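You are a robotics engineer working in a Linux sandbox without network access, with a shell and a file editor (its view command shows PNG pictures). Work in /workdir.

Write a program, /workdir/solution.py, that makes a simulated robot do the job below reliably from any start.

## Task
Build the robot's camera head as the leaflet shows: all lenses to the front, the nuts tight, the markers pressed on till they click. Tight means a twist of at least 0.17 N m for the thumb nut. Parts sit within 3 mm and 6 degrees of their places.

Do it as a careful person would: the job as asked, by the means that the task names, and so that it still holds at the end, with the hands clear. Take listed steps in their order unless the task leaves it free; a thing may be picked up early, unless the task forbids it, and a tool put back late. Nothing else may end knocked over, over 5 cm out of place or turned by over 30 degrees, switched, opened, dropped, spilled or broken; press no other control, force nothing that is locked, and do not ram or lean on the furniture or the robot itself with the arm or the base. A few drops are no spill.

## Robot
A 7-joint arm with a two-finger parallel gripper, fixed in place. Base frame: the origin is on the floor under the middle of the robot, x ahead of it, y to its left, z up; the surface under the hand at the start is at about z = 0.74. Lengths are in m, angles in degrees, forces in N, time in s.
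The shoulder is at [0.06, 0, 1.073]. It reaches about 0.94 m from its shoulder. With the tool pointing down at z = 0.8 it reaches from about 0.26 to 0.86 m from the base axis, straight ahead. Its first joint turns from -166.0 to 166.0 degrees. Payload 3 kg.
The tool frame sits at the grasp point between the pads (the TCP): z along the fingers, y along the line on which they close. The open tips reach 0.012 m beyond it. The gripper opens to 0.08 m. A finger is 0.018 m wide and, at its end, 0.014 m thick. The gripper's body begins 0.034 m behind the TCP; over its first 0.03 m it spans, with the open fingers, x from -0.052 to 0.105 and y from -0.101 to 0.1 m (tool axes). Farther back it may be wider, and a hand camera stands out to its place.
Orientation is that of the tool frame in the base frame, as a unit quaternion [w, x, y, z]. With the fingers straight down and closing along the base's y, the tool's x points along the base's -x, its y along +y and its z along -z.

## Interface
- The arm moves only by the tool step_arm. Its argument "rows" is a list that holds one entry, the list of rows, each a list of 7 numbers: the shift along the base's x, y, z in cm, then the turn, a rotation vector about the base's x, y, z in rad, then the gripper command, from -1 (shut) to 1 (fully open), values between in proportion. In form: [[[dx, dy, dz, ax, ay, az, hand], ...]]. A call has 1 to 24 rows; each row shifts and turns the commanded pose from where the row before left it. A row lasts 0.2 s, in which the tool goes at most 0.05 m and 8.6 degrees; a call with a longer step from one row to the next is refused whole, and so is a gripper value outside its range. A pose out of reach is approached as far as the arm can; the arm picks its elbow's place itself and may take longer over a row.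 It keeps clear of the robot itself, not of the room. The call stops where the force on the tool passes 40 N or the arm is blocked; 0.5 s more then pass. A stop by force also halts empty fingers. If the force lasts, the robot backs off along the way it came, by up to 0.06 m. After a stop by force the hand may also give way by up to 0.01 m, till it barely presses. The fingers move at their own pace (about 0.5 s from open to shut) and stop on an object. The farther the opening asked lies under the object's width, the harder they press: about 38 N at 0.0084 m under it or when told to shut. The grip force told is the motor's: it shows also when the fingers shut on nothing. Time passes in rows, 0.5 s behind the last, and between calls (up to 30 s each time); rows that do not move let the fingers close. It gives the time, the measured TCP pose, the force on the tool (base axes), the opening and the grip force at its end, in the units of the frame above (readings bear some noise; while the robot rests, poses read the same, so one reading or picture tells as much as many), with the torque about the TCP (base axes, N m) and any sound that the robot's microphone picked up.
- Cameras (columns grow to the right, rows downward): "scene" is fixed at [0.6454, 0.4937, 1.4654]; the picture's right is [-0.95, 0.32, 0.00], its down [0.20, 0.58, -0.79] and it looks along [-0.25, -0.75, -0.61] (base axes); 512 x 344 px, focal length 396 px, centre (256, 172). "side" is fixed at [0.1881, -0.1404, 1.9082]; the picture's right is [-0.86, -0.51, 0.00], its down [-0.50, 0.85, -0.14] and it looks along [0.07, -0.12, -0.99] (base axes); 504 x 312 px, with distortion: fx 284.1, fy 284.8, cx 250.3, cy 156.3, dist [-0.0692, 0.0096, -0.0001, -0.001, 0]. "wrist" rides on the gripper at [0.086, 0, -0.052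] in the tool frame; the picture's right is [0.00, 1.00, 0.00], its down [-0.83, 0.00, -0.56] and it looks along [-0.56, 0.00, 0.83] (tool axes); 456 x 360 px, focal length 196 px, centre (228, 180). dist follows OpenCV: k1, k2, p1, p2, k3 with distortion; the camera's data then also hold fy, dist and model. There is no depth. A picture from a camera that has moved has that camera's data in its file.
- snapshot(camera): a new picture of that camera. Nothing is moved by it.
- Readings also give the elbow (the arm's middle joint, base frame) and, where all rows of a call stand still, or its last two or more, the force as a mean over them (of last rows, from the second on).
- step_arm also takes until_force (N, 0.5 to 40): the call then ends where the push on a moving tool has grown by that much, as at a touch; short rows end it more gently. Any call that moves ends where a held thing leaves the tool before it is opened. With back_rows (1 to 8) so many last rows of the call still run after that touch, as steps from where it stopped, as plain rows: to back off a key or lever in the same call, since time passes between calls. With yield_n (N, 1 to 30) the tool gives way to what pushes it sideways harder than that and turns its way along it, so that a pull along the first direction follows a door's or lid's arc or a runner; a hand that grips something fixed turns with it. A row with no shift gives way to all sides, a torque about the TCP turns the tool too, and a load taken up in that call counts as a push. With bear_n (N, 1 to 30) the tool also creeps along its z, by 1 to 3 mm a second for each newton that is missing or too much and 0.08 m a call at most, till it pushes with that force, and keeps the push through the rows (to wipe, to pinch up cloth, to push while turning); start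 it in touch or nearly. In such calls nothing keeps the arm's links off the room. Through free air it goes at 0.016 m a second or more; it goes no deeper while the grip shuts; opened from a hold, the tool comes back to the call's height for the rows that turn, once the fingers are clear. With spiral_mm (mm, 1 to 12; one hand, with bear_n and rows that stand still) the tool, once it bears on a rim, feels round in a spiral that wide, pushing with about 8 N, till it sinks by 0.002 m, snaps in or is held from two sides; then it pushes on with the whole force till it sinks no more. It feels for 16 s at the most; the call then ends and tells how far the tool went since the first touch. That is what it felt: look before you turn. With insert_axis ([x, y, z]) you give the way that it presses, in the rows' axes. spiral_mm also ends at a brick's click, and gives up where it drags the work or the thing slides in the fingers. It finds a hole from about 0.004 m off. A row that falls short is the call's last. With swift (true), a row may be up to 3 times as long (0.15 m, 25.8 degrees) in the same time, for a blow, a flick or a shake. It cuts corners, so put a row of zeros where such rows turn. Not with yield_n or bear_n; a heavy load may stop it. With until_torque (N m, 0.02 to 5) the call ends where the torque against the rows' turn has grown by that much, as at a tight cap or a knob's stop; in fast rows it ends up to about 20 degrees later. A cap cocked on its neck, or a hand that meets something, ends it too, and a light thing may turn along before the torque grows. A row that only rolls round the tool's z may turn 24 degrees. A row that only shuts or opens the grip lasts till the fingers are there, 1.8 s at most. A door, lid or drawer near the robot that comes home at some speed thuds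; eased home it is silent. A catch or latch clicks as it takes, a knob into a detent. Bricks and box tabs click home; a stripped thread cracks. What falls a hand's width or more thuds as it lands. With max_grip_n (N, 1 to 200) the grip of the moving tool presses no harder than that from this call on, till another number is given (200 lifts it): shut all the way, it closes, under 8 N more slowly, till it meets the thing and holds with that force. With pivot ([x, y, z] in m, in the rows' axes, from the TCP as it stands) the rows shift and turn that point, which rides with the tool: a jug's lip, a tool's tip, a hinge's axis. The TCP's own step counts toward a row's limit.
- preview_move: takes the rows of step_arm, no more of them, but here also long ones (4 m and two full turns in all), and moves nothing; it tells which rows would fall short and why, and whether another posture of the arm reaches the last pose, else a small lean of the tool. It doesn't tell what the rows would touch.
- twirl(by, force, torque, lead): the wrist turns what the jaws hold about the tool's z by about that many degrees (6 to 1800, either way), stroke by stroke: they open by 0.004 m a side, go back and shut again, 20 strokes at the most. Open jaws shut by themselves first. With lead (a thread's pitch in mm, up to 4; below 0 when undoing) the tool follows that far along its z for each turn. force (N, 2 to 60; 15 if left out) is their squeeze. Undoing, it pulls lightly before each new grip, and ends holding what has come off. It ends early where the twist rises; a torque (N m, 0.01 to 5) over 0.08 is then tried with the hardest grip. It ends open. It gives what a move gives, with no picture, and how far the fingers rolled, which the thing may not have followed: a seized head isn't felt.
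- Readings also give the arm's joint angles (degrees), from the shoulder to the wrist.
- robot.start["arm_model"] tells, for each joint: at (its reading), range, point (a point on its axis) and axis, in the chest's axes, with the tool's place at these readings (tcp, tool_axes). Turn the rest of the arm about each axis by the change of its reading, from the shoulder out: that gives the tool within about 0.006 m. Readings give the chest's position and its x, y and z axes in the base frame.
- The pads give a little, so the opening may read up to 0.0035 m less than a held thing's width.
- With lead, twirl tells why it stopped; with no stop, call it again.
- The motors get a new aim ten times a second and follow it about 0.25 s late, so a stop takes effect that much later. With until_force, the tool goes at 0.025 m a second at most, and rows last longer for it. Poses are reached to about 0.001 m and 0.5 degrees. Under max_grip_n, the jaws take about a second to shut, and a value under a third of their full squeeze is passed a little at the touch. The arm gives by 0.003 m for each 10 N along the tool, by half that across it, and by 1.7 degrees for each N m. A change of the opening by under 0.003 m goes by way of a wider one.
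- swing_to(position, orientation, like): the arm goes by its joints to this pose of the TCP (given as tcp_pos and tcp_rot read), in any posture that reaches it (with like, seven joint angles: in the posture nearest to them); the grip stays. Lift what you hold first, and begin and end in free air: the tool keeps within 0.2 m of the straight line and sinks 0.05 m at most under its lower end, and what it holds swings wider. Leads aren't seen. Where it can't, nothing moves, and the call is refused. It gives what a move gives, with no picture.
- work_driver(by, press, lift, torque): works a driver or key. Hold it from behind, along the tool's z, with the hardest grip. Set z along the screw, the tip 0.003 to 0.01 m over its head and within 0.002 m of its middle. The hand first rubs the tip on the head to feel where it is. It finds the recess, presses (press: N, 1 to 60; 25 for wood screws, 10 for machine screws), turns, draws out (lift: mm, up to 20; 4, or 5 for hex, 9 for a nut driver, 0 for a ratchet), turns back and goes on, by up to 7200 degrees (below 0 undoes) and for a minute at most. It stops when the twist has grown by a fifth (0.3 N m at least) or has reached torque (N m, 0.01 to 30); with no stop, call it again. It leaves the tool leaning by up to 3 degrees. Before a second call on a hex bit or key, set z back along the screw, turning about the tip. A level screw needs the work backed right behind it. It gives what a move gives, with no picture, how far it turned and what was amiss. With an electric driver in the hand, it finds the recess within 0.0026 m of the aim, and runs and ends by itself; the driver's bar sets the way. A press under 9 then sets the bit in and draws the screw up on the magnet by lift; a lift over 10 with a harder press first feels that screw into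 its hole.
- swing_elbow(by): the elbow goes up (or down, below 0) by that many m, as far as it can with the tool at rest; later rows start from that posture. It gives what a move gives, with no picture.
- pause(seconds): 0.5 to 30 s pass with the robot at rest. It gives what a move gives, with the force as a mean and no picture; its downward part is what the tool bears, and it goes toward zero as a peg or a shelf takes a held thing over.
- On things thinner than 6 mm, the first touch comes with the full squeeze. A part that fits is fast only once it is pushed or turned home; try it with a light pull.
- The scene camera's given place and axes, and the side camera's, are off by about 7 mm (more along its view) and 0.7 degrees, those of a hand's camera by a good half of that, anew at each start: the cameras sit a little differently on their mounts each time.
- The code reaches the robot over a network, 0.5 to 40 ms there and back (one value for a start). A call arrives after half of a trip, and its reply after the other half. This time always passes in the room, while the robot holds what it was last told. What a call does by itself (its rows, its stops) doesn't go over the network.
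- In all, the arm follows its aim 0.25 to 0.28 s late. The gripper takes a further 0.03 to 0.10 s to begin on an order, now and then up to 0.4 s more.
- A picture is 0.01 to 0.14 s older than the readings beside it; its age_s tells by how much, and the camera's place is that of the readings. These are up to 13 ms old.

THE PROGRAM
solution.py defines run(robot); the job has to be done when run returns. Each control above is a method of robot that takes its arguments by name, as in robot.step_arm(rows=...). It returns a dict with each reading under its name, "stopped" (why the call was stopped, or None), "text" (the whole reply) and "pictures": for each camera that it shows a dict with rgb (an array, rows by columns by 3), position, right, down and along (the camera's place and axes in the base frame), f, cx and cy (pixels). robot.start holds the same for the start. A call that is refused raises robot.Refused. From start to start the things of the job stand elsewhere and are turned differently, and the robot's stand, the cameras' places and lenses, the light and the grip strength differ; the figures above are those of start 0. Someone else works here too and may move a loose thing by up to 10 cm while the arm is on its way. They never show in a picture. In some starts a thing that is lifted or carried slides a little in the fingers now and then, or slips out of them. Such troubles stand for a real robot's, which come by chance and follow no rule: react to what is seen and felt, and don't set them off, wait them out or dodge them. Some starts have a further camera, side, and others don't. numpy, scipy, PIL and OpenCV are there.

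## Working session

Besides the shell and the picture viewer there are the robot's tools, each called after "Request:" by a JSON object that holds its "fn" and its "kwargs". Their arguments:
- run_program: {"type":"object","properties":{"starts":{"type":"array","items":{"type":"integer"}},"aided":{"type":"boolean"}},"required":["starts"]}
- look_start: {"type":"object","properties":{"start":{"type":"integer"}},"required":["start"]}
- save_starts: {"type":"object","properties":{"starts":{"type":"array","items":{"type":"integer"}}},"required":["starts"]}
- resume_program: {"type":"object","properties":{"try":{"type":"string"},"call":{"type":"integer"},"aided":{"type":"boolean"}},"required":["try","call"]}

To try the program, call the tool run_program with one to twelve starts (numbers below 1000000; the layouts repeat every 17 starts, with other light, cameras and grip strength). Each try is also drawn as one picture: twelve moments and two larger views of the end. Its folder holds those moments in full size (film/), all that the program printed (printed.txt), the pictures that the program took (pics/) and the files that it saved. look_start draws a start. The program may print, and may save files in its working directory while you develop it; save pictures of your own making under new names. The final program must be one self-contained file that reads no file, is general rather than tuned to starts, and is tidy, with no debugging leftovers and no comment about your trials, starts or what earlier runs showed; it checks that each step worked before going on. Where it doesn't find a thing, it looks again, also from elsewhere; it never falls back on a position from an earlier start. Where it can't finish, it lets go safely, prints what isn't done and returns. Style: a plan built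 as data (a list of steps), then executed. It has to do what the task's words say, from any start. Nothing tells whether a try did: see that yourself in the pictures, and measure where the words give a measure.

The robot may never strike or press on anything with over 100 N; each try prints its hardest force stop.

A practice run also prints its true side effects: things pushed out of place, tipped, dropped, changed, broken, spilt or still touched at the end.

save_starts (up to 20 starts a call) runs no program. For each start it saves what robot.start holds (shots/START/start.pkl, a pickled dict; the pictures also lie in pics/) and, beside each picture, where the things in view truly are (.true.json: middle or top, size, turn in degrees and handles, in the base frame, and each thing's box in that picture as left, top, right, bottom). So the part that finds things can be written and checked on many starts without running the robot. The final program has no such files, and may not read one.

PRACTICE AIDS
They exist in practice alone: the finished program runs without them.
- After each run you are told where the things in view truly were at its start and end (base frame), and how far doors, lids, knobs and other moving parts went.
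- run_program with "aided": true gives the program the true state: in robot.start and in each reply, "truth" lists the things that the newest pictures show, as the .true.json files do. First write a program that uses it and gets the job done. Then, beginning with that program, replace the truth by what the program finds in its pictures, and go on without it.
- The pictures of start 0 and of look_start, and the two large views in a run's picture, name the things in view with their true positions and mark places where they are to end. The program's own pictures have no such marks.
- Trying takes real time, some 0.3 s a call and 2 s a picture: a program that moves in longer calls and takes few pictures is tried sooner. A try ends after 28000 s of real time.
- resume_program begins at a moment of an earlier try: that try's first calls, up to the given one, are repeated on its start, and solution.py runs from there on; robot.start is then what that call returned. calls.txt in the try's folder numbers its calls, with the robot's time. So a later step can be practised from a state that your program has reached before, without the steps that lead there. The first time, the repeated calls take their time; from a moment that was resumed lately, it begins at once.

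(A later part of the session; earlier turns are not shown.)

```bash
cd /workdir; ls; wc -l src/*; ls runs 2>/dev/null | tail -5
```

```text
dev
pics
runs
shots
solution.py
src
src_v1
src_v2
src_v3
src_v4
start0
v
   213 src/a_geometry.py
   188 src/b_parts.py
   219 src/c_vision.py
   194 src/d_search.py
   169 src/e_arm.py
   397 src/f_bench.py
   308 src/g_eyes.py
   575 src/h_job.py
  2263 total
Marker: reply has 'heard: snap' (<=8N, last 1mm); ball grip pivots if pressed on pin top at 25N -> seat gently first. Thing.put must re-orthonormalise. pics/ of runs<=019 lost in restart; trace now stores pictures in look_NNN.pkl
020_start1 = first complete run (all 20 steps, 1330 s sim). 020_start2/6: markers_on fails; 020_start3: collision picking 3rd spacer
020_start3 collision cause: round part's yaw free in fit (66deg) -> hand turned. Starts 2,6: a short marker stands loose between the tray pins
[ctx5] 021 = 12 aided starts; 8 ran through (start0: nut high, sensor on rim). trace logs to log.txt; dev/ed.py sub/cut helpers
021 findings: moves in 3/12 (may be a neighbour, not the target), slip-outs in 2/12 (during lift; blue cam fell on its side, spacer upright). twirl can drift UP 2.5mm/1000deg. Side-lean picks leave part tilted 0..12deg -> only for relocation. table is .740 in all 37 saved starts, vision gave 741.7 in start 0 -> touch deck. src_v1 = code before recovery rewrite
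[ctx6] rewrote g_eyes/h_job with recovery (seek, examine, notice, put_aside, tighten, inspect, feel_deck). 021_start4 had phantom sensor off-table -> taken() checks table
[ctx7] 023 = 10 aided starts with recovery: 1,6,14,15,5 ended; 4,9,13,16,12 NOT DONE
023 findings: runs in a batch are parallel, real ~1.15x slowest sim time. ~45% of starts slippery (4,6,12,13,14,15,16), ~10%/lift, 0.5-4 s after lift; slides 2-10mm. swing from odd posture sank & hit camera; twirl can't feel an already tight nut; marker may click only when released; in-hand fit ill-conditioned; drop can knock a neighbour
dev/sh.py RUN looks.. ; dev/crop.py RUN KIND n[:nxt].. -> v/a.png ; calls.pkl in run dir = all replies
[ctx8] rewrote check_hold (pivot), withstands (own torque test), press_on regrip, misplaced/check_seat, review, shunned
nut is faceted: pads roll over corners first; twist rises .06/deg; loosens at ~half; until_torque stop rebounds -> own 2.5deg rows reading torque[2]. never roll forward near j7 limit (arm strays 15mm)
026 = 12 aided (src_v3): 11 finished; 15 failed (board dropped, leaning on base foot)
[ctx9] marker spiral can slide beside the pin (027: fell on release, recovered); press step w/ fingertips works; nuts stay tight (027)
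029_start107
029_start108
029_start109
029_start110
029_start111
```

```bash
cd /workdir; cat src/h_job.py
```

```text
# ---------------------------------------------------------------- the work

SWEEPS = [((0.36, 0.62), 1.05), ((0.5, 0.3), 1.08), ((0.68, 0.42), 1.07)]
SUNK, CATCH = 2.4, 4.0
TIGHT = 0.215


class Worker:
    """Finds, takes and fits the parts."""

    def __init__(self, robot):
        self.arm = Arm(robot)
        self.bench = Bench(self.arm)
        self.bench.learn_table([View(robot.start["pictures"]["scene"])])
        self.sweeps, self.overviews, self.checked = itertools.cycle(SWEEPS), [], []
        self.held = self.pinch = None

    def done(self):
        """The names of the steps whose work still stands."""
        return self.checked + [name for thing in self.bench.things for name in thing.steps]

    # ---- getting about

    def boxes(self):
        """The hand and what it holds."""
        boxes = hand_boxes(max(self.arm.width, self.arm.opening))
        if self.held:
            corners = apply(self.held.local, self.held.kind.model.corners) / MM
            boxes = np.vstack([boxes, [np.c_[corners.min(0), corners.max(0)]]])
        return boxes

    def glide(self, goal):
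        """Goes straight to a pose near the work, feeling for anything in the way."""
        if not self.arm.move(goal, until_force=8):
            raise Mishap("the hand met something on its way")

    def travel(self, *goals):
        """Goes to the first pose to which it finds a way: straight if that is short and clear, else over everything."""
        arm, room, boxes = self.arm, self.bench.room(), self.boxes()
        for goal in goals:
            need = min(room.clearance(pose, boxes, 12.0) for pose in (arm.pose, goal)) - 2
            near = np.linalg.norm((goal - arm.pose)[:2, 3]) < 40 * MM and apart(goal, arm.pose)[1] < 12
            if near and passable(straight(arm.pose, goal, 10 * MM), boxes, room, need):
                break
            path = plan_way(arm.pose, goal, boxes, room, self.bench.tallest() + 16 * MM)
            if path is not None:
                self.cross(path, boxes, room)
                break
        else:
            raise Mishap("there is no clear way")
        if max(apart(arm.pose, goal)) > 2:
            self.glide(goal)

    def cross(self, path, boxes, room):
        """Rises to a path of postures and follows it: in swings where these are clear too, else row by row."""
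        arm, top = self.arm, reached(path[0])
        if apart(arm.pose, top)[0] > 2 and not arm.move(top, 15 * MM):
            raise Mishap("the hand was stopped as it rose")
        for stretch in legs(path):
            way = swing_path(arm.joints, stretch[-1])
            if not (passable(map(reached, way), boxes, room, 9.0) and all(arm.swing(leg[-1]) for leg in legs(way))):
                arm.aim = arm.pose
                corners = itertools.pairwise([arm.pose, *map(reached, stretch)])
                if not arm.follow([pose for a, b in corners for pose in straight(a, b)]):
                    raise Mishap("the hand was stopped on its way")

    def stand_clear(self):
        bearing = np.clip(azimuth(self.arm.pose[:3, 3]), -90, 90)
        self.travel(*(tool_pose(polar(r, bearing, z), bearing) for r, z in ((0.42, 1.06), (0.36, 1.12), (0.5, 1.15))))

    def view_of(self, point, bearing, tilt, distance):
        """Goes where the camera sees the point well and takes a picture."""
        self.travel(*itertools.islice(vantages(point, bearing, tilt, distance, self.boxes(), self.bench.room()), 12))
        return self.bench.look()

    def sweep(self):
        """Pictures of the table from high arcs round the robot, other ones each time."""
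        arm, bench, views = self.arm, self.bench, []
        if arm.pose[2, 3] < 1.02:
            self.stand_clear()
        rings, z = next(self.sweeps)
        for ring in rings:
            inside = [a for a in range(-160, 161, 2) if bench.inside_table(polar(max(ring, 0.6), a, 0)) > 0.13] or [-30, 30]
            bearings = np.linspace(inside[0], inside[-1], 2 + (inside[-1] - inside[0]) // 22)
            here = azimuth(arm.pose[:3, 3])
            for bearing in bearings[::1 if abs(here - bearings[0]) < abs(here - bearings[-1]) else -1]:
                joints, strain = posture(tool_pose(polar(ring, bearing, z), bearing, -15))
                if strain < 4 and arm.swing(joints):
                    views.append(bench.look())
        bench.learn_table(views)
        return views

    # ---- getting to know the table

    def find_base(self, step):
        """Finds the base and uses it to learn the camera's exact place and the table's height."""
        bench, far = self.bench, self.sweep()
        bench.learn_colours(far)
        bench.things = []
        if bench.take_stock([LEAFLET, BASE], bench.balanced(far), 0.15):
            raise Mishap("the base or the leaflet is not to be seen")
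        base, = bench.all(BASE)
        near = [self.view_of(base.middle, azimuth(base.middle) + aside, tilt, 200)
                for aside, tilt in ((-60, 48), (0, -8), (60, 22), (120, 48), (180, 22), (240, -8))]
        if not (bench.calibrate(base, near, far) and bench.calibrate(base, near, far, self.feel_deck(base) - DECK * MM)):
            raise Mishap("the views of the base do not agree")
        bench.things, self.overviews = [base], bench.balanced(far + near)
        self.checked.append(step.name)

    def feel_deck(self, base):
        """The height of the base's deck, as the fingertips feel it."""
        arm = self.arm
        arm.grip(4)
        above = plumb(apply(base.pose, np.array([0, 25, DECK + TIPS + 8]) * MM), 4, self.bench.room())
        self.travel(above)
        missed = arm.follow([shifted(above, -z * MM * UP) for z in range(1, 17)], until_force=2)
        height = arm.pose[2, 3] - TIPS * MM
        arm.move(shifted(above, 20 * MM * UP))
        if missed:
            raise Mishap("the base is not where it seemed to be")
        return height

    def find_parts(self, step):
        """Takes stock of all that the plan needs. A further try has new views and also looks for parts that lie askew."""
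        bench, views, self.overviews = self.bench, self.overviews, []
        parts = [other.kind for other in PLAN if other.action == "fit" and other.kind is not TOP_PLATE]
        missing = bench.take_stock([LEAFLET, BASE, TRAY, PLATE_ON_STAND, *parts], views or self.sweep(), tumbled=not views)
        if missing:
            raise Mishap("not found: " + ", ".join(kind.name for kind in missing))
        both, = bench.all(PLATE_ON_STAND)
        bench.things.remove(both)
        bench.things += [Thing(STAND, both.pose), Thing(TOP_PLATE, both.pose @ at(z=RAILS))]
        self.checked.append(step.name)

    def examine(self, thing):
        """Looks at a part from its sides till it is clear how it lies and which side is its front."""
        bench, views = self.bench, []
        front = heading(spot_under(thing.kind, thing.pose)) + 90
        front += 180 * (abs(wrap(front - azimuth(thing.middle))) > 90)
        for aside in (-45, 45, 135, -135) if thing.tumbled else (0, 180, 90, -90):
            tilt = 40 if thing.tumbled or thing.kind is SENSOR else 15
            views.append(self.view_of(thing.middle, front + aside, tilt, 110 + 600 * thing.kind.model.radius))
            if not thing.tumbled and not bench.follow(thing, views[-1]):
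                views = views[-1:]
            best, *others = bench.ways(thing, views, ASKEW if thing.tumbled else FLAT)
            thing.shift(best.pose)
            if len(views) > 2 * thing.tumbled and all(best.evidence > other.evidence + CLEAR_LEAD for other in others):
                break
        doubtful = thing.tumbled and (best.evidence < CLEAR_LEAD or bench.taken(thing.kind, best.pose, thing))
        thing.examined = best.quality > SURE and not doubtful
        thing.lost = not thing.examined
        if thing.lost:
            raise Mishap(f"the {thing.kind.name} can't be made out")
        if thing.tumbled:
            bench.review(views, thing)

    def seek(self, thing):
        """Looks for a lost thing round the place where it was, then all over the table."""
        bench, last = self.bench, thing.pose
        middle, refuted = np.r_[thing.middle[:2], bench.table], []
        for half in (0.16, 0.3, 0.9):
            if half < 0.5:
                views = [self.view_of(middle, azimuth(middle) + aside, 15, 150 + 700 * half) for aside in (-100, 0, 100)]
                found = bench.strays(thing, views, middle, half) if thing.tumbled else []
            else:
                views, found = self.sweep(), []
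            for sighting in sorted(found + bench.find(thing, views, middle, half), key=lambda way: -way.quality)[:4]:
                if sighting.quality > 0.6 * SURE and all(apart(sighting.pose, pose)[0] > 30 for pose in refuted):
                    thing.shift(sighting.pose)
                    thing.lost = False
                    with contextlib.suppress(Mishap):
                        return self.examine(thing)
                    thing.shift(last)
                    thing.lost = True
                    refuted.append(sighting.pose)
            thing.tumbled |= not thing.kind.big
        raise Mishap(f"the {thing.kind.name} is nowhere to be seen")

    def seek_the_lost(self):
        for thing in self.bench.things * 2:
            if thing.lost:
                self.seek(thing)

    # ---- taking and setting down

    def choose(self, kind, seat):
        """The loose part of this kind that has fallen, or else the one that is easiest to bring to the seat."""
        def effort(thing):
            return -1 if thing.tumbled else plan_direct(kind, thing.pose, seat, self.bench.room(thing)).cost

        return min((thing for thing in self.bench.all(kind) if not thing.seated), key=effort)

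    def make_out(self, thing):
        """Makes sure of how a part lies, where that is in doubt."""
        if not thing.examined and (thing.tumbled or len(thing.kind.lookalikes) > 1):
            self.examine(thing)
        self.seek_the_lost()

    def fetch(self, thing, seat, tilt):
        """Takes a part in a grasp that suits the seat. Returns the pose, of all like ones, in which it is to go there."""
        bench, kind = self.bench, thing.kind
        for _ in range(6):
            self.make_out(thing)
            route = plan_next(kind, thing.pose, seat @ tilt, bench.room(thing), bench.free_spots(thing))
            if route.cost == np.inf:
                self.nudge(thing, seat)
                raise Mishap(f"there was no way to grip the {kind.name}")
            if self.pick(thing, route):
                if route.final:
                    return route.place.pose
                self.set_down(route.place.pose)
        raise Mishap(f"the {kind.name} does not come to lie as it should")

    def nudge(self, thing, seat):
        """Pushes a part with the fingertips: into its seat if it is nearly there, else to where there is more room."""
        arm, bench, kind = self.arm, self.bench, thing.kind
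        thing.come_loose(thing.pose)
        home = [(apply(seat, kind.body) - apply(thing.pose, kind.body)) * [1, 1, 0]] * within(kind, thing.pose, seat, 10, 20)
        for shifts in (home, bench.free_shifts(thing)):
            cost, start, end = plan_push(kind, thing.pose, shifts, bench.room(thing))
            if cost < np.inf:
                way = unit((end - start)[:3, 3])
                arm.grip(SHUT)
                self.travel(shifted(start, HOVER * MM * UP))
                bench.shunned.append(start)
                self.glide(start)
                arm.move(end, 2 * MM, until_force=5)
                arm.move(shifted(arm.pose, -4 * MM * way))
                thing.come_loose(shifted(thing.pose, (arm.pose - start)[:3, 3]))
                return arm.move(shifted(arm.pose, HOVER * MM * UP), 6 * MM)

    def pick(self, thing, route):
        """Grips and lifts the thing, unless a last look shows that something has moved."""
        arm, bench = self.arm, self.bench
        thing.put(route.pick.pose)
        grasp, line = inverse(thing.pose) @ route.pick.tool, way_out(thing.pose)
        arm.opening = route.pick.opening
        self.travel(shifted(route.pick.tool, HOVER * MM * line))
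        if abs(arm.width - arm.opening) > 2:
            arm.grip(arm.opening)
        view = bench.look()
        if not bench.follow(thing, view) or bench.notice(view, thing):
            return False
        thing.examined, tool = False, thing.pose @ grasp
        try:
            self.glide(shifted(tool, 25 * MM * line))
            self.glide(tool)
            arm.grip(0)
            if not route.grasp.width - 5 < arm.width < (route.grasp.width + 3 if route.final else route.pick.opening - 4):
                raise Mishap(f"the fingers missed the {thing.kind.name}")
        except Mishap:
            bench.shunned.append(tool)
            thing.come_loose(thing.pose)
            raise
        view = bench.look()
        guesses = [thing.pose] + [arm.pose @ inverse(route.grasp.tool)] * (not route.final)
        thing.put(max((bench.match(thing.kind, guess, [view], thing) for guess in guesses), key=lambda way: way.quality).pose, arm)
        self.held, self.pinch = thing, route.grasp.middle
        arm.move(shifted(arm.pose, HOVER * MM * line), 10 * MM)
        return True

    def check_hold(self, view):
        """Finds out whether the held part has slid down between the pads or swung on them. Tells whether it has stayed put."""
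        thing, closing = self.held, self.arm.pose[:3, 1]
        level = unit(np.cross(closing, UP))
        pivot = frame(apply(thing.pose, self.pinch), np.c_[level, closing, np.cross(level, closing)])
        swivels = thing.kind in (SHORT_MARKER, LONG_MARKER)

        def seen(slide, free):
            guess = pivot @ slide @ inverse(pivot) @ thing.pose
            return self.bench.match(thing.kind, guess, [view], thing, free, pivot=pivot)

        still, best = seen(np.eye(4), slack()), seen(np.eye(4), slack(0, 0, 5, 8 * swivels, 8))
        if best.quality < GOOD:
            swings = [turn(axis, angle) for axis in ("xy" if swivels else "y") for angle in (0, -10, 10, -22, 22)]
            slid = max((seen(at(z=-drop) @ swing, slack(1, 0, 5, 8 * swivels, 8)) for drop in (0, 5, 10) for swing in swings),
                       key=lambda way: way.quality)
            best = slid if slid.quality > best.quality + 0.15 else best
        if best.quality < SURE / 2:
            raise Mishap(f"the {thing.kind.name} has slid far in the fingers")
        if best.quality < still.quality + 0.2 or np.less(apart(best.pose, thing.pose), (2.2, 7)).all():
            return True
        thing.put(best.pose, self.arm)
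        return False

    def lower(self, goal, force, beyond=3.0):
        """Lowers the held part till it bears on something. Tells how many mm it stays above the goal."""
        tool = goal @ inverse(self.held.local)
        heights = np.arange(self.arm.pose[2, 3] - tool[2, 3] - 2.2 * MM, -beyond * MM, -2.2 * MM)
        self.arm.aim = self.arm.pose
        self.arm.follow([shifted(tool, z * UP) for z in [*heights, -beyond * MM]], until_force=force)
        return self.short_of(goal)

    def short_of(self, goal):
        return (self.held.pose - goal)[2, 3] / MM

    def let_go(self, pose, host=None):
        """Opens the fingers and draws them back from the part, which is then taken to have this pose."""
        thing, self.held = self.held, None
        line = way_out(thing.pose)
        thing.put(pose, host)
        self.arm.grip(self.arm.width + 1 + RELEASE)
        self.arm.move(shifted(self.arm.aim, HOVER * MM * line), 6 * MM)

    def set_down(self, goal, anyhow=False):
        """Puts the held part on the table, or if need be on whatever it meets there."""
        kind, tool = self.held.kind, goal @ inverse(self.held.local)
        self.travel(shifted(tool, 30 * MM * UP))
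        with contextlib.suppress(Mishap):
            self.check_hold(self.bench.look())
        goal = on_floor(kind, tool @ self.held.local, self.bench.table)
        if self.lower(goal, 3) > 12 and not anyhow:
            self.bench.shunned.append(tool)
            raise Mishap(f"something lies where the {kind.name} was to be put down")
        self.let_go(settled(kind, goal, self.bench.table))

    def put_aside(self):
        """Puts the held part on a free spot as it is, to be taken anew."""
        thing, room = self.held, self.bench.room()
        for spot, yaw in itertools.product(self.bench.free_spots(thing), (0, 180, 90, -90)):
            turned = turn("z", azimuth(spot) + yaw - heading(self.arm.pose)) @ frame(rotation=thing.pose[:3, :3])
            goal = on_floor(thing.kind, shifted(turned, spot), self.bench.table)
            tool = shifted(goal @ inverse(thing.local), 10 * MM * UP)
            if posture(tool)[1] + crowding(tool, UP, self.arm.width + RELEASE, room) < np.inf:
                self.set_down(goal, anyhow=True)
                return thing.come_loose(thing.pose)
        raise Mishap(f"there is no place to put the {thing.kind.name} down")

    # ---- the ways to fit a part

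    def set_in(self, goal):
        for sunk in (SUNK / 2, SUNK):
            if self.lower(goal, 4) < sunk:
                return True
            self.arm.bear(8, spiral_mm=4)
        return self.short_of(goal) < SUNK

    def tip_in(self, goal):
        """Stands the part on its front edge and draws that up to the rim, so that the back can sink in."""
        if not self.set_in(goal):
            return False
        arm, forward = self.arm, unit(-goal[:3, 1] * [1, 1, 0])
        arm.move(shifted(arm.pose, 1.8 * MM * UP))
        missed = arm.follow([shifted(arm.aim, k * 0.5 * MM * forward) for k in range(1, 18)], until_force=2)
        return not missed and self.lower(shifted(self.held.pose, -self.short_of(goal) * MM * UP), 4) < SUNK

    def slip_on(self, goal):
        """Slides the part down its pin with little force. With no click, a look tells whether it is on the pin."""
        arm = self.arm
        arm.clicked = False
        if self.lower(goal, 3) > CATCH:
            arm.bear(5, spiral_mm=3)
        if not arm.clicked:
            self.check_hold(self.bench.look())
        return arm.clicked or apart(self.held.pose, goal)[0] < CATCH

    def line_up(self, step, host, seat):
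        """Brings the held part just over its seat on the host."""
        def entry():
            return shifted(host.pose @ seat, (step.entry + 4) * MM * UP) @ inverse(self.held.local)

        for _ in range(4):
            self.travel(shifted(entry(), 20 * MM * way_out(host.pose @ seat)) @ at(y=step.aside))
            view = self.bench.look()
            if not self.check_hold(view):
                tool = host.pose @ seat @ inverse(self.held.local)
                if posture(tool)[1] + crowding(tool, UP, self.arm.width, self.bench.room()) == np.inf:
                    raise Mishap(f"the {step.kind.name} has slid too far in the fingers")
            elif self.bench.follow(host, view):
                break
        if step.aside:
            self.arm.move(shifted(entry(), 20 * MM * UP))
        self.glide(entry())

    def install(self, thing, step, host):
        seat = inverse(host.pose) @ self.fetch(thing, host.pose @ step.seat, step.tilt)
        for _ in range(3):
            self.line_up(step, host, seat)
            if getattr(self, step.way)(host.pose @ seat):
                return self.let_go(host.pose @ seat @ inverse(step.tilt), host.root)
            self.arm.move(shifted(self.arm.pose, (step.entry + 5) * MM * UP), 5 * MM)
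        raise Mishap(f"the {step.kind.name} would not go in")

    def withstands(self, nut):
        """Grips the nut hard and turns it slowly. Tells whether it bears the twist that makes it tight."""
        arm, opening = self.arm, self.arm.width
        try:
            arm.grip(0)
            if abs(arm.width - nut.kind.grips[0].width) > 4:
                raise Mishap("the thumb nut is not on its stud")
        except Mishap:
            nut.come_loose(nut.pose, lost=True)
            raise
        twists = [0.0]
        while len(twists) <= 20 and np.mean(twists[-2:]) < TIGHT and arm.follow([arm.aim @ turn("z", 2.5)]):
            twists.append(arm.reply["torque"][2])
        arm.grip(opening)
        return np.mean(twists[-2:]) >= TIGHT

    def misplaced(self, things, host):
        """Looks at fitted parts from three sides. Returns those that are not in their places, and how they seem to lie."""
        bench, middle = self.bench, np.mean([thing.middle for thing in things], axis=0)
        distance = 190 if len(things) > 1 else 110 + 600 * things[0].kind.model.radius
        views = [self.view_of(middle, heading(host.pose) + 90 + aside, 40, distance) for aside in (-45, 45, 180)]
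        bench.follow(host, views[-1])
        host.shift(bench.match(host.kind, host.pose, views, host).pose)
        seen = {thing: bench.ways(thing, views, ASKEW)[0] for thing in things}
        return {thing: best.pose for thing, best in seen.items()
                if best.quality < SURE or not within(thing.kind, best.pose, thing.pose, 2.4, 5.5)}

    def check_seat(self, thing, host):
        """Takes a close look at a fitted part. If it is not in its place, it counts as loose again."""
        for pose in self.misplaced([thing], host).values():
            thing.come_loose(pose)
            raise Mishap(f"the {thing.kind.name} does not sit in its place")

    # ---- the steps of the plan

    def fit(self, step):
        bench = self.bench
        host, = bench.all(step.host)
        thing = self.choose(step.kind, host.pose @ step.seat @ step.tilt)
        self.make_out(thing)
        if step.way != "slip_on" and within(thing.kind, thing.pose, host.pose @ step.seat, 2, 4):
            thing.put(host.pose @ step.seat, host.root)
        else:
            self.install(thing, step, host)
        thing.steps, thing.tumbled = [step.name], False
        view = bench.look()
        bench.follow(host, view)
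        seen = bench.match(thing.kind, thing.pose, [view], thing)
        if seen.quality < 0.45 or not within(thing.kind, seen.pose, thing.pose, 1.6, 3):
            self.check_seat(thing, host)

    def fitted(self, step):
        """The part that sits in the step's seat, and its host."""
        host, = self.bench.all(step.host)
        return min(self.bench.all(step.kind), key=lambda thing: apart(thing.pose, host.pose @ step.seat)[0]), host

    def press(self, step):
        """Presses a marker home with the fingertips, unless it has clicked already."""
        arm, bench = self.arm, self.bench
        marker, host = self.fitted(step)

        def crown():
            return apply(marker.pose, (marker.kind.model.corners[:, 2].max() + TIPS * MM) * UP)

        if not arm.clicked:
            arm.grip(SHUT)
            self.travel(shifted(plumb(crown(), arm.opening, bench.room(marker)), 25 * MM * UP))
            bench.follow(host, bench.look())
            self.glide(frame(crown() + 8 * MM * UP, arm.pose[:3, :3]))
            if not arm.move(shifted(arm.pose, -11 * MM * UP), 1.5 * MM, until_force=2):
                for force in (10, 18, 26):
                    if not arm.clicked:
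                        arm.bear(force)
            arm.move(shifted(arm.pose, HOVER * MM * UP), 6 * MM)
        if not arm.clicked:
            marker.come_loose(marker.pose)
            raise Mishap(f"the {marker.kind.name} does not click")
        marker.steps.append(step.name)

    def tighten(self, step):
        """Runs a nut down its stud till it withstands the twist."""
        arm, bench = self.arm, self.bench
        nut, host = self.fitted(step)

        def grasp():
            return tool_pose(apply(host.pose @ step.seat, (8.5 + TIPS) * MM * UP), heading(arm.pose @ DOWN))

        arm.opening = 34
        self.travel(shifted(plumb(grasp()[:3, 3], arm.opening, bench.room(nut)), 25 * MM * UP))
        bench.follow(host, bench.look())
        self.glide(grasp())
        for turns in range(2, 18, 2):
            stopped = arm.call("twirl", by=720, force=15, torque=1.2 * TIGHT, lead=1.0)["stopped"]
            arm.opening = arm.width
            self.glide(grasp() @ turn("z", min(0, 20 - arm.joints[6])))
            if tight := (stopped or turns >= THREAD) and self.withstands(nut):
                break
        arm.move(shifted(arm.pose, HOVER * MM * UP), 6 * MM)
        if not tight:
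            raise Mishap("the thumb nut does not get tight")
        nut.put(host.pose @ step.seat, host.root)
        nut.steps.append(step.name)

    def inspect(self, step):
        host, = self.bench.all(step.host)
        for thing in self.misplaced([thing for kind in step.kind for thing in self.bench.all(kind)], host):
            self.check_seat(thing, host)
        self.checked.append(step.name)

    def withdraw(self, step):
        self.stand_clear()
        self.checked.append(step.name)

    # ---- after a mishap

    def free_hand(self):
        """Backs off and leaves the hand empty."""
        arm, thing = self.arm, self.held
        if thing and arm.empty:
            self.held = None
            thing.come_loose(on_floor(thing.kind, thing.pose, self.bench.table), lost=True)
        if arm.opening == 0 and not self.held:
            arm.grip(arm.width + 1 + RELEASE)
        if arm.pose[2, 3] < self.bench.tallest() + 30 * MM:
            arm.move(shifted(arm.pose, 25 * MM * UP), 5 * MM, until_force=20)
        if self.held:
            self.put_aside()

    def recover(self):
        self.free_hand()
        self.seek_the_lost()


# ---------------------------------------------------------------- the plan

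Step = namedtuple("Step", "name action kind host seat entry way tilt aside",
                  defaults=(None, None, None, 0.0, "set_in", np.eye(4), 0))
RIM, PIN, THREAD = 4.7, 10.0, 6.0
PATIENCE = 9
CORNERS = list(zip(("front left", "back left", "front right", "back right"), STUDS))
MARKERS = [("left", SHORT_MARKER, -18), ("right", SHORT_MARKER, 54), ("left", LONG_MARKER, -54), ("right", LONG_MARKER, 18)]
STUD_END = STUD_TOP - DECK - SPACER_HEIGHT
PLAN = [
    Step("find the base", "find_base"),
    Step("find the parts", "find_parts"),
    Step("left blue camera", "fit", BLUE_CAMERA, BASE, at(-62, -16, DECK), RIM),
    Step("orange camera", "fit", ORANGE_CAMERA, BASE, at(0, -16, DECK), RIM),
    Step("right blue camera", "fit", BLUE_CAMERA, BASE, at(62, -16, DECK), RIM),
    Step("circuit board", "fit", BOARD, BASE, at(0, 28, DECK), PIN),
    *[Step(f"{name} spacer", "fit", SPACER, BASE, at(x, y, DECK), STUD_TOP - DECK) for name, (x, y) in CORNERS],
    Step("check the lower deck", "inspect", (BLUE_CAMERA, ORANGE_CAMERA, BOARD, SPACER), BASE),
    Step("top plate", "fit", TOP_PLATE, BASE, at(z=DECK + SPACER_HEIGHT), STUD_END, aside=70),
    *[step for name, (x, y) in CORNERS for step in (
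        Step(f"{name} thumb nut", "fit", NUT, TOP_PLATE, at(x, y, PLATE + THREAD), STUD_END - PLATE - THREAD),
        Step(f"tighten the {name} thumb nut", "tighten", NUT, TOP_PLATE, at(x, y, PLATE)))],
    *[step for name, kind, x in MARKERS for step in (
        Step(f"{name} {kind.name}", "fit", kind, TOP_PLATE, at(x, 18, PLATE), PIN, "slip_on"),
        Step(f"press the {name} {kind.name} home", "press", kind, TOP_PLATE, at(x, 18, PLATE)))],
    # The sensor goes in tipped forward on its front edge, so that the hand passes the long markers.
    Step("depth sensor", "fit", SENSOR, TOP_PLATE, at(0, -11, PLATE), RIM, "tip_in", at(y=-8) @ turn("x", 26) @ at(y=12)),
    Step("left lamp", "fit", LAMP, TOP_PLATE, at(-84, 0, PLATE), RIM),
    Step("right lamp", "fit", LAMP, TOP_PLATE, at(84, 0, PLATE), RIM),
    Step("check the upper deck", "inspect", (SHORT_MARKER, LONG_MARKER, SENSOR, LAMP), TOP_PLATE),
    Step("take the hand away", "withdraw"),
]


def run(robot):
    worker, setbacks, troubled = Worker(robot), Counter(), False

    def open_steps():
        return [step for step in PLAN if step.name not in worker.done()]

    while open_steps() and max(setbacks.values(), default=0) < PATIENCE:
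        step = open_steps()[0]
        try:
            if troubled:
                worker.recover()
            getattr(worker, step.action)(step)
            troubled = False
            print("done:", step.name)
        except Exception as mishap:
            troubled = True
            setbacks[step.name] += 1
            print(f"setback at {step.name}: {mishap}")
    if open_steps():
        for last_act in (worker.free_hand, worker.free_hand, worker.stand_clear):
                last_act()
        print("NOT DONE:", ", ".join(step.name for step in open_steps()))
```

```bash
cd /workdir; cat src/f_bench.py
```

```text
# ---------------------------------------------------------------- room for the hand

class Thing:
    """One thing on the table. It rides with its host, be that another thing or the arm."""

    def __init__(self, kind, pose, tumbled=False):
        self.kind, self.steps, self.tumbled = kind, [], tumbled
        self.lost = self.examined = False
        self.put(pose)

    def put(self, pose, host=None):
        self.host, self.local = host, rigid(pose if host is None else inverse(host.pose) @ pose)

    @property
    def pose(self):
        return self.local if self.host is None else self.host.pose @ self.local

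    @property
    def middle(self):
        return apply(self.pose, self.kind.model.middle)

    @property
    def seated(self):
        return isinstance(self.host, Thing)

    @property
    def root(self):
        return self.host if self.seated else self

    def shift(self, pose):
        """Takes the thing to be at this pose, and moves the whole that it is part of along."""
        self.root.put(pose @ inverse(self.pose) @ self.root.pose)

    def come_loose(self, pose, lost=False):
        """It may lie in any way now, about at this pose, and whatever was done with it is undone."""
        self.put(pose)
        self.steps, self.lost, self.tumbled, self.examined = [], lost, True, False


@functools.lru_cache(maxsize=256)
def hand_boxes(opening):
    """The hand as boxes in tool axes: a range in mm along x, y and z for each."""
    half = opening / 2
    slices = [(9, 0, 15.5, (3, 12)), (9, 0, 17, (-6, 3)), (10, 0, 20, (-13, -6)), (10, 1, 23, (-20, -13)),
              (10.5, 2, 26, (-34, -20))]
    fingers = [((-x, x), (s * (half + inner), s * (half + outer))[::s], z)
               for x, inner, outer, z in slices for s in (-1, 1)]
    return np.array(fingers + [((-21, 21), (-102, 102), (-60, -34)), ((-32, 32), (-102, 102), (-110, -60)),
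                               ((-52, -21), (-35, 35), (-85, -46)), ((21, 107), (-20, 20), (-85, -46)),
                               ((-95, 95), (-95, 95), (-270, -110))])


def hang(tool, boxes):
    """How far the boxes reach down below the grasp point."""
    return -MM * (boxes * tool[2, :3, None]).min(2).sum(1).min()


def distances(points, boxes):
    """The distance of each point from each box."""
    return np.sqrt((np.maximum(np.abs(points[:, None] - boxes.mean(2)) - np.ptp(boxes, axis=2) / 2, 0) ** 2).sum(2))


class Room:
    """The table and the things on it, as the hand has to keep clear of them. It shuns poses at which it has failed."""

    CELL = 16.0

    def __init__(self, skins, table, shunned=()):
        self.points, self.table, self.shunned, self.stances = np.vstack(skins), table, shunned, {}
        cells, self.cell_of = np.unique((self.points / MM / self.CELL).round(), axis=0, return_inverse=True)
        self.cells = cells * self.CELL * MM

    def headroom(self, tool, boxes):
        return (tool[2, 3] - hang(tool, boxes) - self.table) / MM

    def gap(self, tool, boxes, enough=12.0):
        """The least distance in mm, up to enough, between the boxes that ride with the tool and the things."""
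        back, margin = inverse(tool), enough + 0.87 * self.CELL
        cells = apply(back, self.cells) / MM
        close = ((boxes.min((0, 2)) - margin < cells) & (cells < boxes.max((0, 2)) + margin)).all(1)
        near = distances(cells[close], boxes) < margin
        close[close] = near.any(1)
        if not close.any():
            return enough
        return min(enough, distances(apply(back, self.points[close[self.cell_of]]) / MM, boxes[near.any(0)]).min())

    def clearance(self, tool, boxes, enough):
        """The same, the table included."""
        return min(self.gap(tool, boxes, enough), self.headroom(tool, boxes))


# ---------------------------------------------------------------- the ways in which a part can lie

def on_floor(kind, pose, floor=0.0):
    return shifted(pose, (floor - apply(pose, kind.model.corners)[:, 2].min()) * UP)


def tipped(kind, pose, axis, degrees):
    """The part tipped about a level axis, still on the floor."""
    return on_floor(kind, twist(np.r_[0, 0, 0, np.radians(degrees) * axis]) @ pose)


def middle_height(kind, pose):
    return apply(pose, kind.model.middle)[2]


def tip_between(kind, a, b):
    """By how many degrees the part is tipped from one pose to the other."""
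    ups = (a @ kind.turns)[:, 2, :3]
    return np.degrees(np.arccos(np.clip((ups @ b[2, :3]).max(), -1, 1)))


@functools.cache
def rests(kind):
    """The poses in which a thing lies still on a floor, its body over the origin, the upright one first."""
    found, axes = [np.eye(4)], np.eye(3)[:1 if kind.round else 2]
    tips = [("x", 90), ("x", 180), ("x", -90), ("y", 90), ("y", -90)] if kind.grips else []
    for tip in tips:
        pose = on_floor(kind, turn(*tip))
        for step in [2] * 45 + [0.5] * 4:
            pose = min([pose] + [tipped(kind, pose, axis, s * step) for axis in axes for s in (-1, 1)],
                       key=lambda other: middle_height(kind, other))
        firm = all(middle_height(kind, tipped(kind, pose, axis, s * 8)) > middle_height(kind, pose) for axis in axes for s in (-1, 1))
        if firm and all(tip_between(kind, pose, other) > 20 for other in found):
            found.append(shifted(pose, -apply(pose, kind.body) * [1, 1, 0]))
    return found


def rest_of(kind, pose):
    return int(np.argmin([tip_between(kind, rest, pose) for rest in rests(kind)]))


def spot_under(kind, pose):
    """The level frame on which the part, in its nearest rest, comes nearest to this pose."""
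    rest = rests(kind)[rest_of(kind, pose)]
    same = max(pose @ kind.turns, key=lambda same: same[2, :3] @ rest[2, :3])
    return frame(apply(pose, kind.body)) @ turn("z", heading(same @ inverse(rest)))


def settled(kind, pose, floor):
    """The pose into which the part sinks when it is let go on a floor."""
    return on_floor(kind, spot_under(kind, pose) @ rests(kind)[rest_of(kind, pose)], floor)


# ---------------------------------------------------------------- planning grasps and ways

Grasp = namedtuple("Grasp", "tool middle width cost")
Stance = namedtuple("Stance", "cost pose tool opening")
Route = namedtuple("Route", "cost grasp pick place final")
Push = namedtuple("Push", "cost start end")
NO_STANCE, NO_ROUTE, NO_PUSH = Stance(np.inf, None, None, None), Route(np.inf, None, None, None, False), Push(np.inf, None, None)
HOVER, TIPS, RELEASE, MARGINS = 35.0, 12.0, 5.0, (14, 7)
STEEPEST, DETOUR = 70.0, 8.0
# To merely move a part, the hand may stand askew to its faces: (leaning aside, turned about the vertical).
SQUARE = ((0, 0),)
SKEWS = SQUARE + tuple((s * side, s * yaw) for side, yaw in ((6, 0), (12, 0), (0, 15), (0, 30), (0, 45)) for s in (-1, 1))


def cheapest(options):
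    return min(options, key=lambda option: option.cost)


@functools.cache
def grasps(kind):
    """Every way to hold a part: the tool's pose in the part's own axes."""
    found, part = [], Room([kind.skin], -1.0)
    angles = [*range(-24, 25, 6), *range(30, 331, 10)]
    for grip in kind.grips:
        axis, first = {"x": (np.eye(3)[0], -UP), "y": (np.eye(3)[1], -UP), "z": (UP, np.eye(3)[0])}[grip.axis]
        sides = (1,) if grip.axis != "z" and len(kind.turns) > 1 else (1, -1)
        for (rank, (x, z)), side, angle in itertools.product(enumerate(grip.spots), sides, angles):
            axes = frame(np.array(grip.middle) * MM, np.c_[np.cross(side * axis, first), side * axis, first])
            tool = axes @ turn("y", angle) @ at(-x, 0, -z)
            if part.gap(tool, hand_boxes(grip.width + 6), 3.0) > 2:
                found.append(Grasp(tool, axes[:3, 3], grip.width, grip.cost + 1.5 * min(rank, 2) + abs(x)))
    return found


def lean_of(tool):
    return np.degrees(np.arccos(np.clip(-tool[..., 2, 2], -1, 1)))


def footings(kind, grasp):
    """The rests in which the grasp can leave the part on a floor, tipped no more than it takes: (tip, pose) for each."""
    found, boxes = {}, hand_boxes(grasp.width + 14)
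    for (number, rest), tip in itertools.product(enumerate(rests(kind)), (0, 6, -6, 12, -12, 18, -18, 24, -24)):
        tools = rest @ kind.turns @ grasp.tool
        best = (lean_of(tools) + 500 * np.abs(tools[:, 2, 1])).argmin()
        pose, axis = rest @ kind.turns[best], tools[best, :3, 1]
        if number not in found and abs(axis[2]) < 0.1 and lean_of(tools[best]) < STEEPEST + abs(tip):
            tool = tipped(kind, pose, axis, tip) @ grasp.tool
            heights = [middle_height(kind, tipped(kind, pose, axis, share * tip)) for share in (0, 0.5, 1, 1.5, 1.6)]
            if tool[2, 3] - hang(tool, boxes) > 1.2 * MM and (np.diff(heights) >= 0).all():
                found[number] = abs(tip), tipped(kind, pose, axis, tip)
    return found


@functools.cache
def turning_chart(kind):
    """The footings of all grasps, and for each rest how often the part must be turned over to stand upright."""
    chart = [footings(kind, grasp) for grasp in grasps(kind)]
    turns = [0] + [np.inf] * (len(rests(kind)) - 1)
    for found in chart * 3:
        for number, (tip, _) in found.items():
            if tip == 0:
                turns[number] = min(turns[number], 1 + min(turns[other] for other in found))
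    return chart, turns


def lean_cost(degrees):
    return degrees / 5 + (degrees / 25) ** 2


def roll_cost(tool):
    """Grows as the last joint nears the ends of its range."""
    return (wrap(azimuth(tool[:3, 3]) - heading(tool) - 135) / 120) ** 4


def way_out(pose):
    """The line along which the hand comes to and leaves a part that has this pose."""
    axis = pose[:3, np.abs(pose[2, :3]).argmax()]
    return axis * np.sign(axis[2]) if abs(axis[2]) > 0.9 else UP


def crowding(tool, line, opening, room):
    """How tight it is for the hand along a line to this pose: infinite where there is no room."""
    boxes = hand_boxes(opening)
    gap = min(12.0, 2.5 * room.headroom(tool, boxes) - 1.5)
    for back in (0, 10, 22, HOVER):
        gap = gap if gap < 1 else room.gap(shifted(tool, back * MM * line), boxes, gap)
    if gap < 1:
        return np.inf
    return 30 / gap - 2.5 + 30 * sum(np.less(apart(tool, pose), (8, 15)).all() for pose in room.shunned)


def breadth(kind, pose, grasp, tool):
    """How wide in mm the part is for fingers that come at it askew."""
    offsets = (apply(pose, kind.skin) - apply(pose, grasp.middle)) / MM
    return round(2 * np.abs(offsets[np.abs(offsets @ np.cross(UP, tool[:3, 1])) < 18] @ tool[:3, 1]).max())


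def best_stance(kind, pose, grasp, room, margins, skews=SQUARE):
    """The best of the like ways to have the part at this pose in that grasp."""
    key = pose.tobytes(), id(grasp), margins, skews
    if key in room.stances:
        return room.stances[key]
    options, best = [], NO_STANCE
    for same, (side, yaw) in itertools.product(pose @ kind.turns, skews):
        tool = same @ grasp.tool
        if abs(tool[2, 1]) < 0.45 and lean_of(tool) < STEEPEST:
            middle = apply(same, grasp.middle)
            tool = shifted(turn("z", yaw) @ shifted(tool, -middle), middle) @ turn("x", side)
            options.append((lean_cost(lean_of(tool)) + abs(side) + abs(yaw) / 3 + roll_cost(tool), same, tool, yaw))
    for least, same, tool, yaw in sorted(options, key=lambda option: option[0]):
        if least + 2.5 >= best.cost:
            break
        strain, line = posture(tool)[1], way_out(same)
        if strain < np.inf and posture(shifted(tool, (HOVER + 15) * MM * line))[1] < np.inf:
            width = breadth(kind, same, grasp, tool) if yaw else grasp.width
            for rank, margin in enumerate(margins):
                if least + strain + rank + 1 < best.cost and width + margin <= FULL_OPENING:
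                    cost = least + strain + rank + crowding(tool, line, width + margin, room)
                    best = cheapest([best, Stance(cost, same, tool, width + margin)])
    room.stances[key] = best
    return best


def plumb(point, opening, room):
    """The best pose of the hand with its fingers straight down and its grasp point here."""
    tools = [tool_pose(point, yaw) for yaw in range(0, 360, 15)]
    return min(tools, key=lambda tool: posture(tool)[1] + roll_cost(tool) + crowding(tool, UP, opening, room))


def plan_route(kind, pose, options, room, skews=SQUARE):
    """The best way to take a part from its pose, given options of (grasp, goal, cost)."""
    ranked, best = [], NO_ROUTE
    for grasp, goal, extra in options:
        leans = [lean_of(end @ kind.turns @ grasp.tool).min() for end in (pose, goal)]
        if max(leans) < STEEPEST:
            ranked.append((extra + grasp.cost + sum(map(lean_cost, leans)), extra + grasp.cost, grasp, goal))
    for least, cost, grasp, goal in sorted(ranked, key=lambda option: option[0]):
        if least + 4 >= best.cost:
            break
        pick = best_stance(kind, pose, grasp, room, MARGINS, skews)
        if cost + pick.cost < best.cost:
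            place = best_stance(kind, goal, grasp, room, (RELEASE,))
            best = cheapest([best, Route(cost + pick.cost + place.cost, grasp, pick, place, False)])
    return best


def turning_options(kind, number, spots):
    """The options to take a part from this rest and leave it at one of the spots on a better side."""
    chart, turns = turning_chart(kind)
    for grasp, found in zip(grasps(kind), chart):
        better = [(tip, pose, turns[other]) for other, (tip, pose) in found.items() if turns[other] < turns[number]]
        if number in found and found[number][0] <= 6:
            for (tip, pose, left), (rank, spot), yaw in itertools.product(better, enumerate(spots), range(0, 360, 45)):
                goal = shifted(turn("z", azimuth(spot) + yaw - heading(pose @ grasp.tool)) @ pose, spot)
                yield grasp, goal, tip / 3 + rank / 2 + DETOUR * left


def plan_direct(kind, pose, seat, room):
    return plan_route(kind, pose, [(grasp, seat, 0) for grasp in grasps(kind)], room)._replace(final=True)


def plan_next(kind, pose, seat, room, spots):
    """The next route for a part: into its seat or over onto a better side.

    Where it lies awkwardly for that, it is first put on a free spot, turned as suits best."""
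    number = rest_of(kind, pose)
    turnings = list(turning_options(kind, number, spots))

    def onward(start):
        return plan_route(kind, start, turnings, room) if number else plan_direct(kind, start, seat, room)

    best = onward(pose)
    if best.cost < np.inf and best.pick.cost < 1.5 * DETOUR + lean_cost(min(lean_of(best.pick.tool), 50 if number else 30)):
        return best
    yaws, skews = ([0], SQUARE) if kind.round and abs(pose[2, 2]) > 0.7 else (range(0, 360, 30), SKEWS)
    if all(best_stance(kind, pose, grasp, room, MARGINS, skews).cost == np.inf for grasp in grasps(kind)):
        return NO_ROUTE
    for tried, spot in enumerate(spots):
        if tried < 2 or best.cost == np.inf:
            goals = [shifted(turn("z", azimuth(spot) + yaw) @ rests(kind)[number], spot) for yaw in yaws]
            costs = [DETOUR + onward(goal).cost for goal in goals]
            options = [(grasp, goal, cost) for goal, cost in zip(goals, costs) if cost < best.cost for grasp in grasps(kind)]
            best = cheapest([best, plan_route(kind, pose, options, room, skews)])
    return best


def plan_push(kind, pose, shifts, room):
    """The best way to give a part one of the shifts with shut fingers, the first shifts being liked most."""
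    part, middle, best = Room([apply(pose, kind.skin)], -1.0), apply(pose, kind.body), NO_PUSH
    level, fingertips = max(middle[2] - 6 * MM, part.points[:, 2].min() + 2.5 * MM), hand_boxes(SHUT)[:2]
    for (rank, shift), lean, aside, yaw in itertools.product(enumerate(shifts), (0, -20, 20, -40), (0, -7, 7), range(0, 360, 45)):
        way, cost = unit(shift), 4 * rank + lean_cost(lean) + abs(aside) / 3 + yaw % 90 / 15
        if cost < best.cost:
            tool = tool_pose(middle + aside * MM * np.cross(UP, way), np.degrees(np.arctan2(way[1], way[0])) + yaw, lean)
            start = shifted(tool, -TIPS * MM * tool[:3, 2])
            start[2, 3] = level + hang(tool, fingertips)
            while crowding(start, UP, SHUT, part) > 8:
                start = shifted(start, -2 * MM * way)
            line = straight(start, shifted(start, shift + 5 * MM * way), 12 * MM)
            cost += roll_cost(start) + max(posture(pose)[1] + crowding(pose, UP, SHUT, room) for pose in [start, *line])
            best = cheapest([best, Push(cost, start, line[-1])])
    return best


def raised(pose, z):
    """The pose lifted to a height and drawn towards the middle of the arm's reach, as far as that eases the arm."""
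    r, bearing, z = radius(pose[:3, 3]), azimuth(pose[:3, 3]), max(z, pose[2, 3])
    places = np.linspace((r, bearing), (0.55, np.clip(bearing, -90, 90)), 11)
    options = [frame(polar(*place, z), pose[:3, :3]) for place in places]
    return min(options, key=lambda higher: posture(higher)[1] + apart(higher, options[0])[0] / 80)


def swing_path(first, last):
    """Joint angles in small steps from one posture to another."""
    return np.linspace(first, last, 2 + int(np.abs(last - first) @ [0.5, 0.5, 0.3, 0.3, 0.2, 0.2, 0.15]))


def legs(path):
    """The path in pieces so short that the robot swings through each on the direct way."""
    return np.array_split(path, 1 + int(np.abs(path[-1] - path[0])[[0, 2]].max() / 60))


def passable(poses, boxes, room, need):
    return all(room.clearance(pose, boxes, need + 1) >= need for pose in poses)


def plan_way(start, goal, boxes, room, tallest):
    """The lowest clear way between two poses, as the joint angles to swing through once the hand has risen; or None."""
    leaving, coming = (min(room.clearance(pose, boxes, 10.0) - 2, 8.0) for pose in (start, goal))
    lowest = tallest + max(hang(start, boxes), hang(goal, boxes))
    for z in lowest + np.array([0, 25, 50, 75, 100, 130, 160, 200, 250, 300, 360]) * MM:
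        top, over = raised(start, z), raised(goal, z)
        (first, _), (last, _) = posture(top), posture(over)
        if first is not None and last is not None and passable(straight(start, top), boxes, room, leaving) \
                and passable(straight(goal, over), boxes, room, coming):
            path = swing_path(first, last)
            if passable(map(reached, path), boxes, room, 14.0):
                return path
    return None


def vantages(point, bearing, tilt, distance, boxes, room):
    """Poses from which the hand's camera sees the point about along this bearing and tilt, the best first."""
    options = []
    for aside, lean, off_axis, far in itertools.product(range(-180, 180, 20), range(-30, 31, 15), (8, 22, 36), (1, 1.4, 2, 3)):
        sight = turn("y", -off_axis)[:3, 2]
        tool = tool_pose(point, bearing + aside, lean) @ at(*-(EYE + far * distance * sight))
        cost = abs(aside) / 15 + abs(lean + off_axis - tilt) / 5 + abs(lean) / 15 + abs(off_axis - 22) / 14
        options.append((cost + 6 * (far - 1) + roll_cost(tool), tool))
    return (tool for _, tool in sorted(options, key=lambda option: option[0])
            if posture(tool)[1] < 4 and passable([tool], boxes, room, 22.0))
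```

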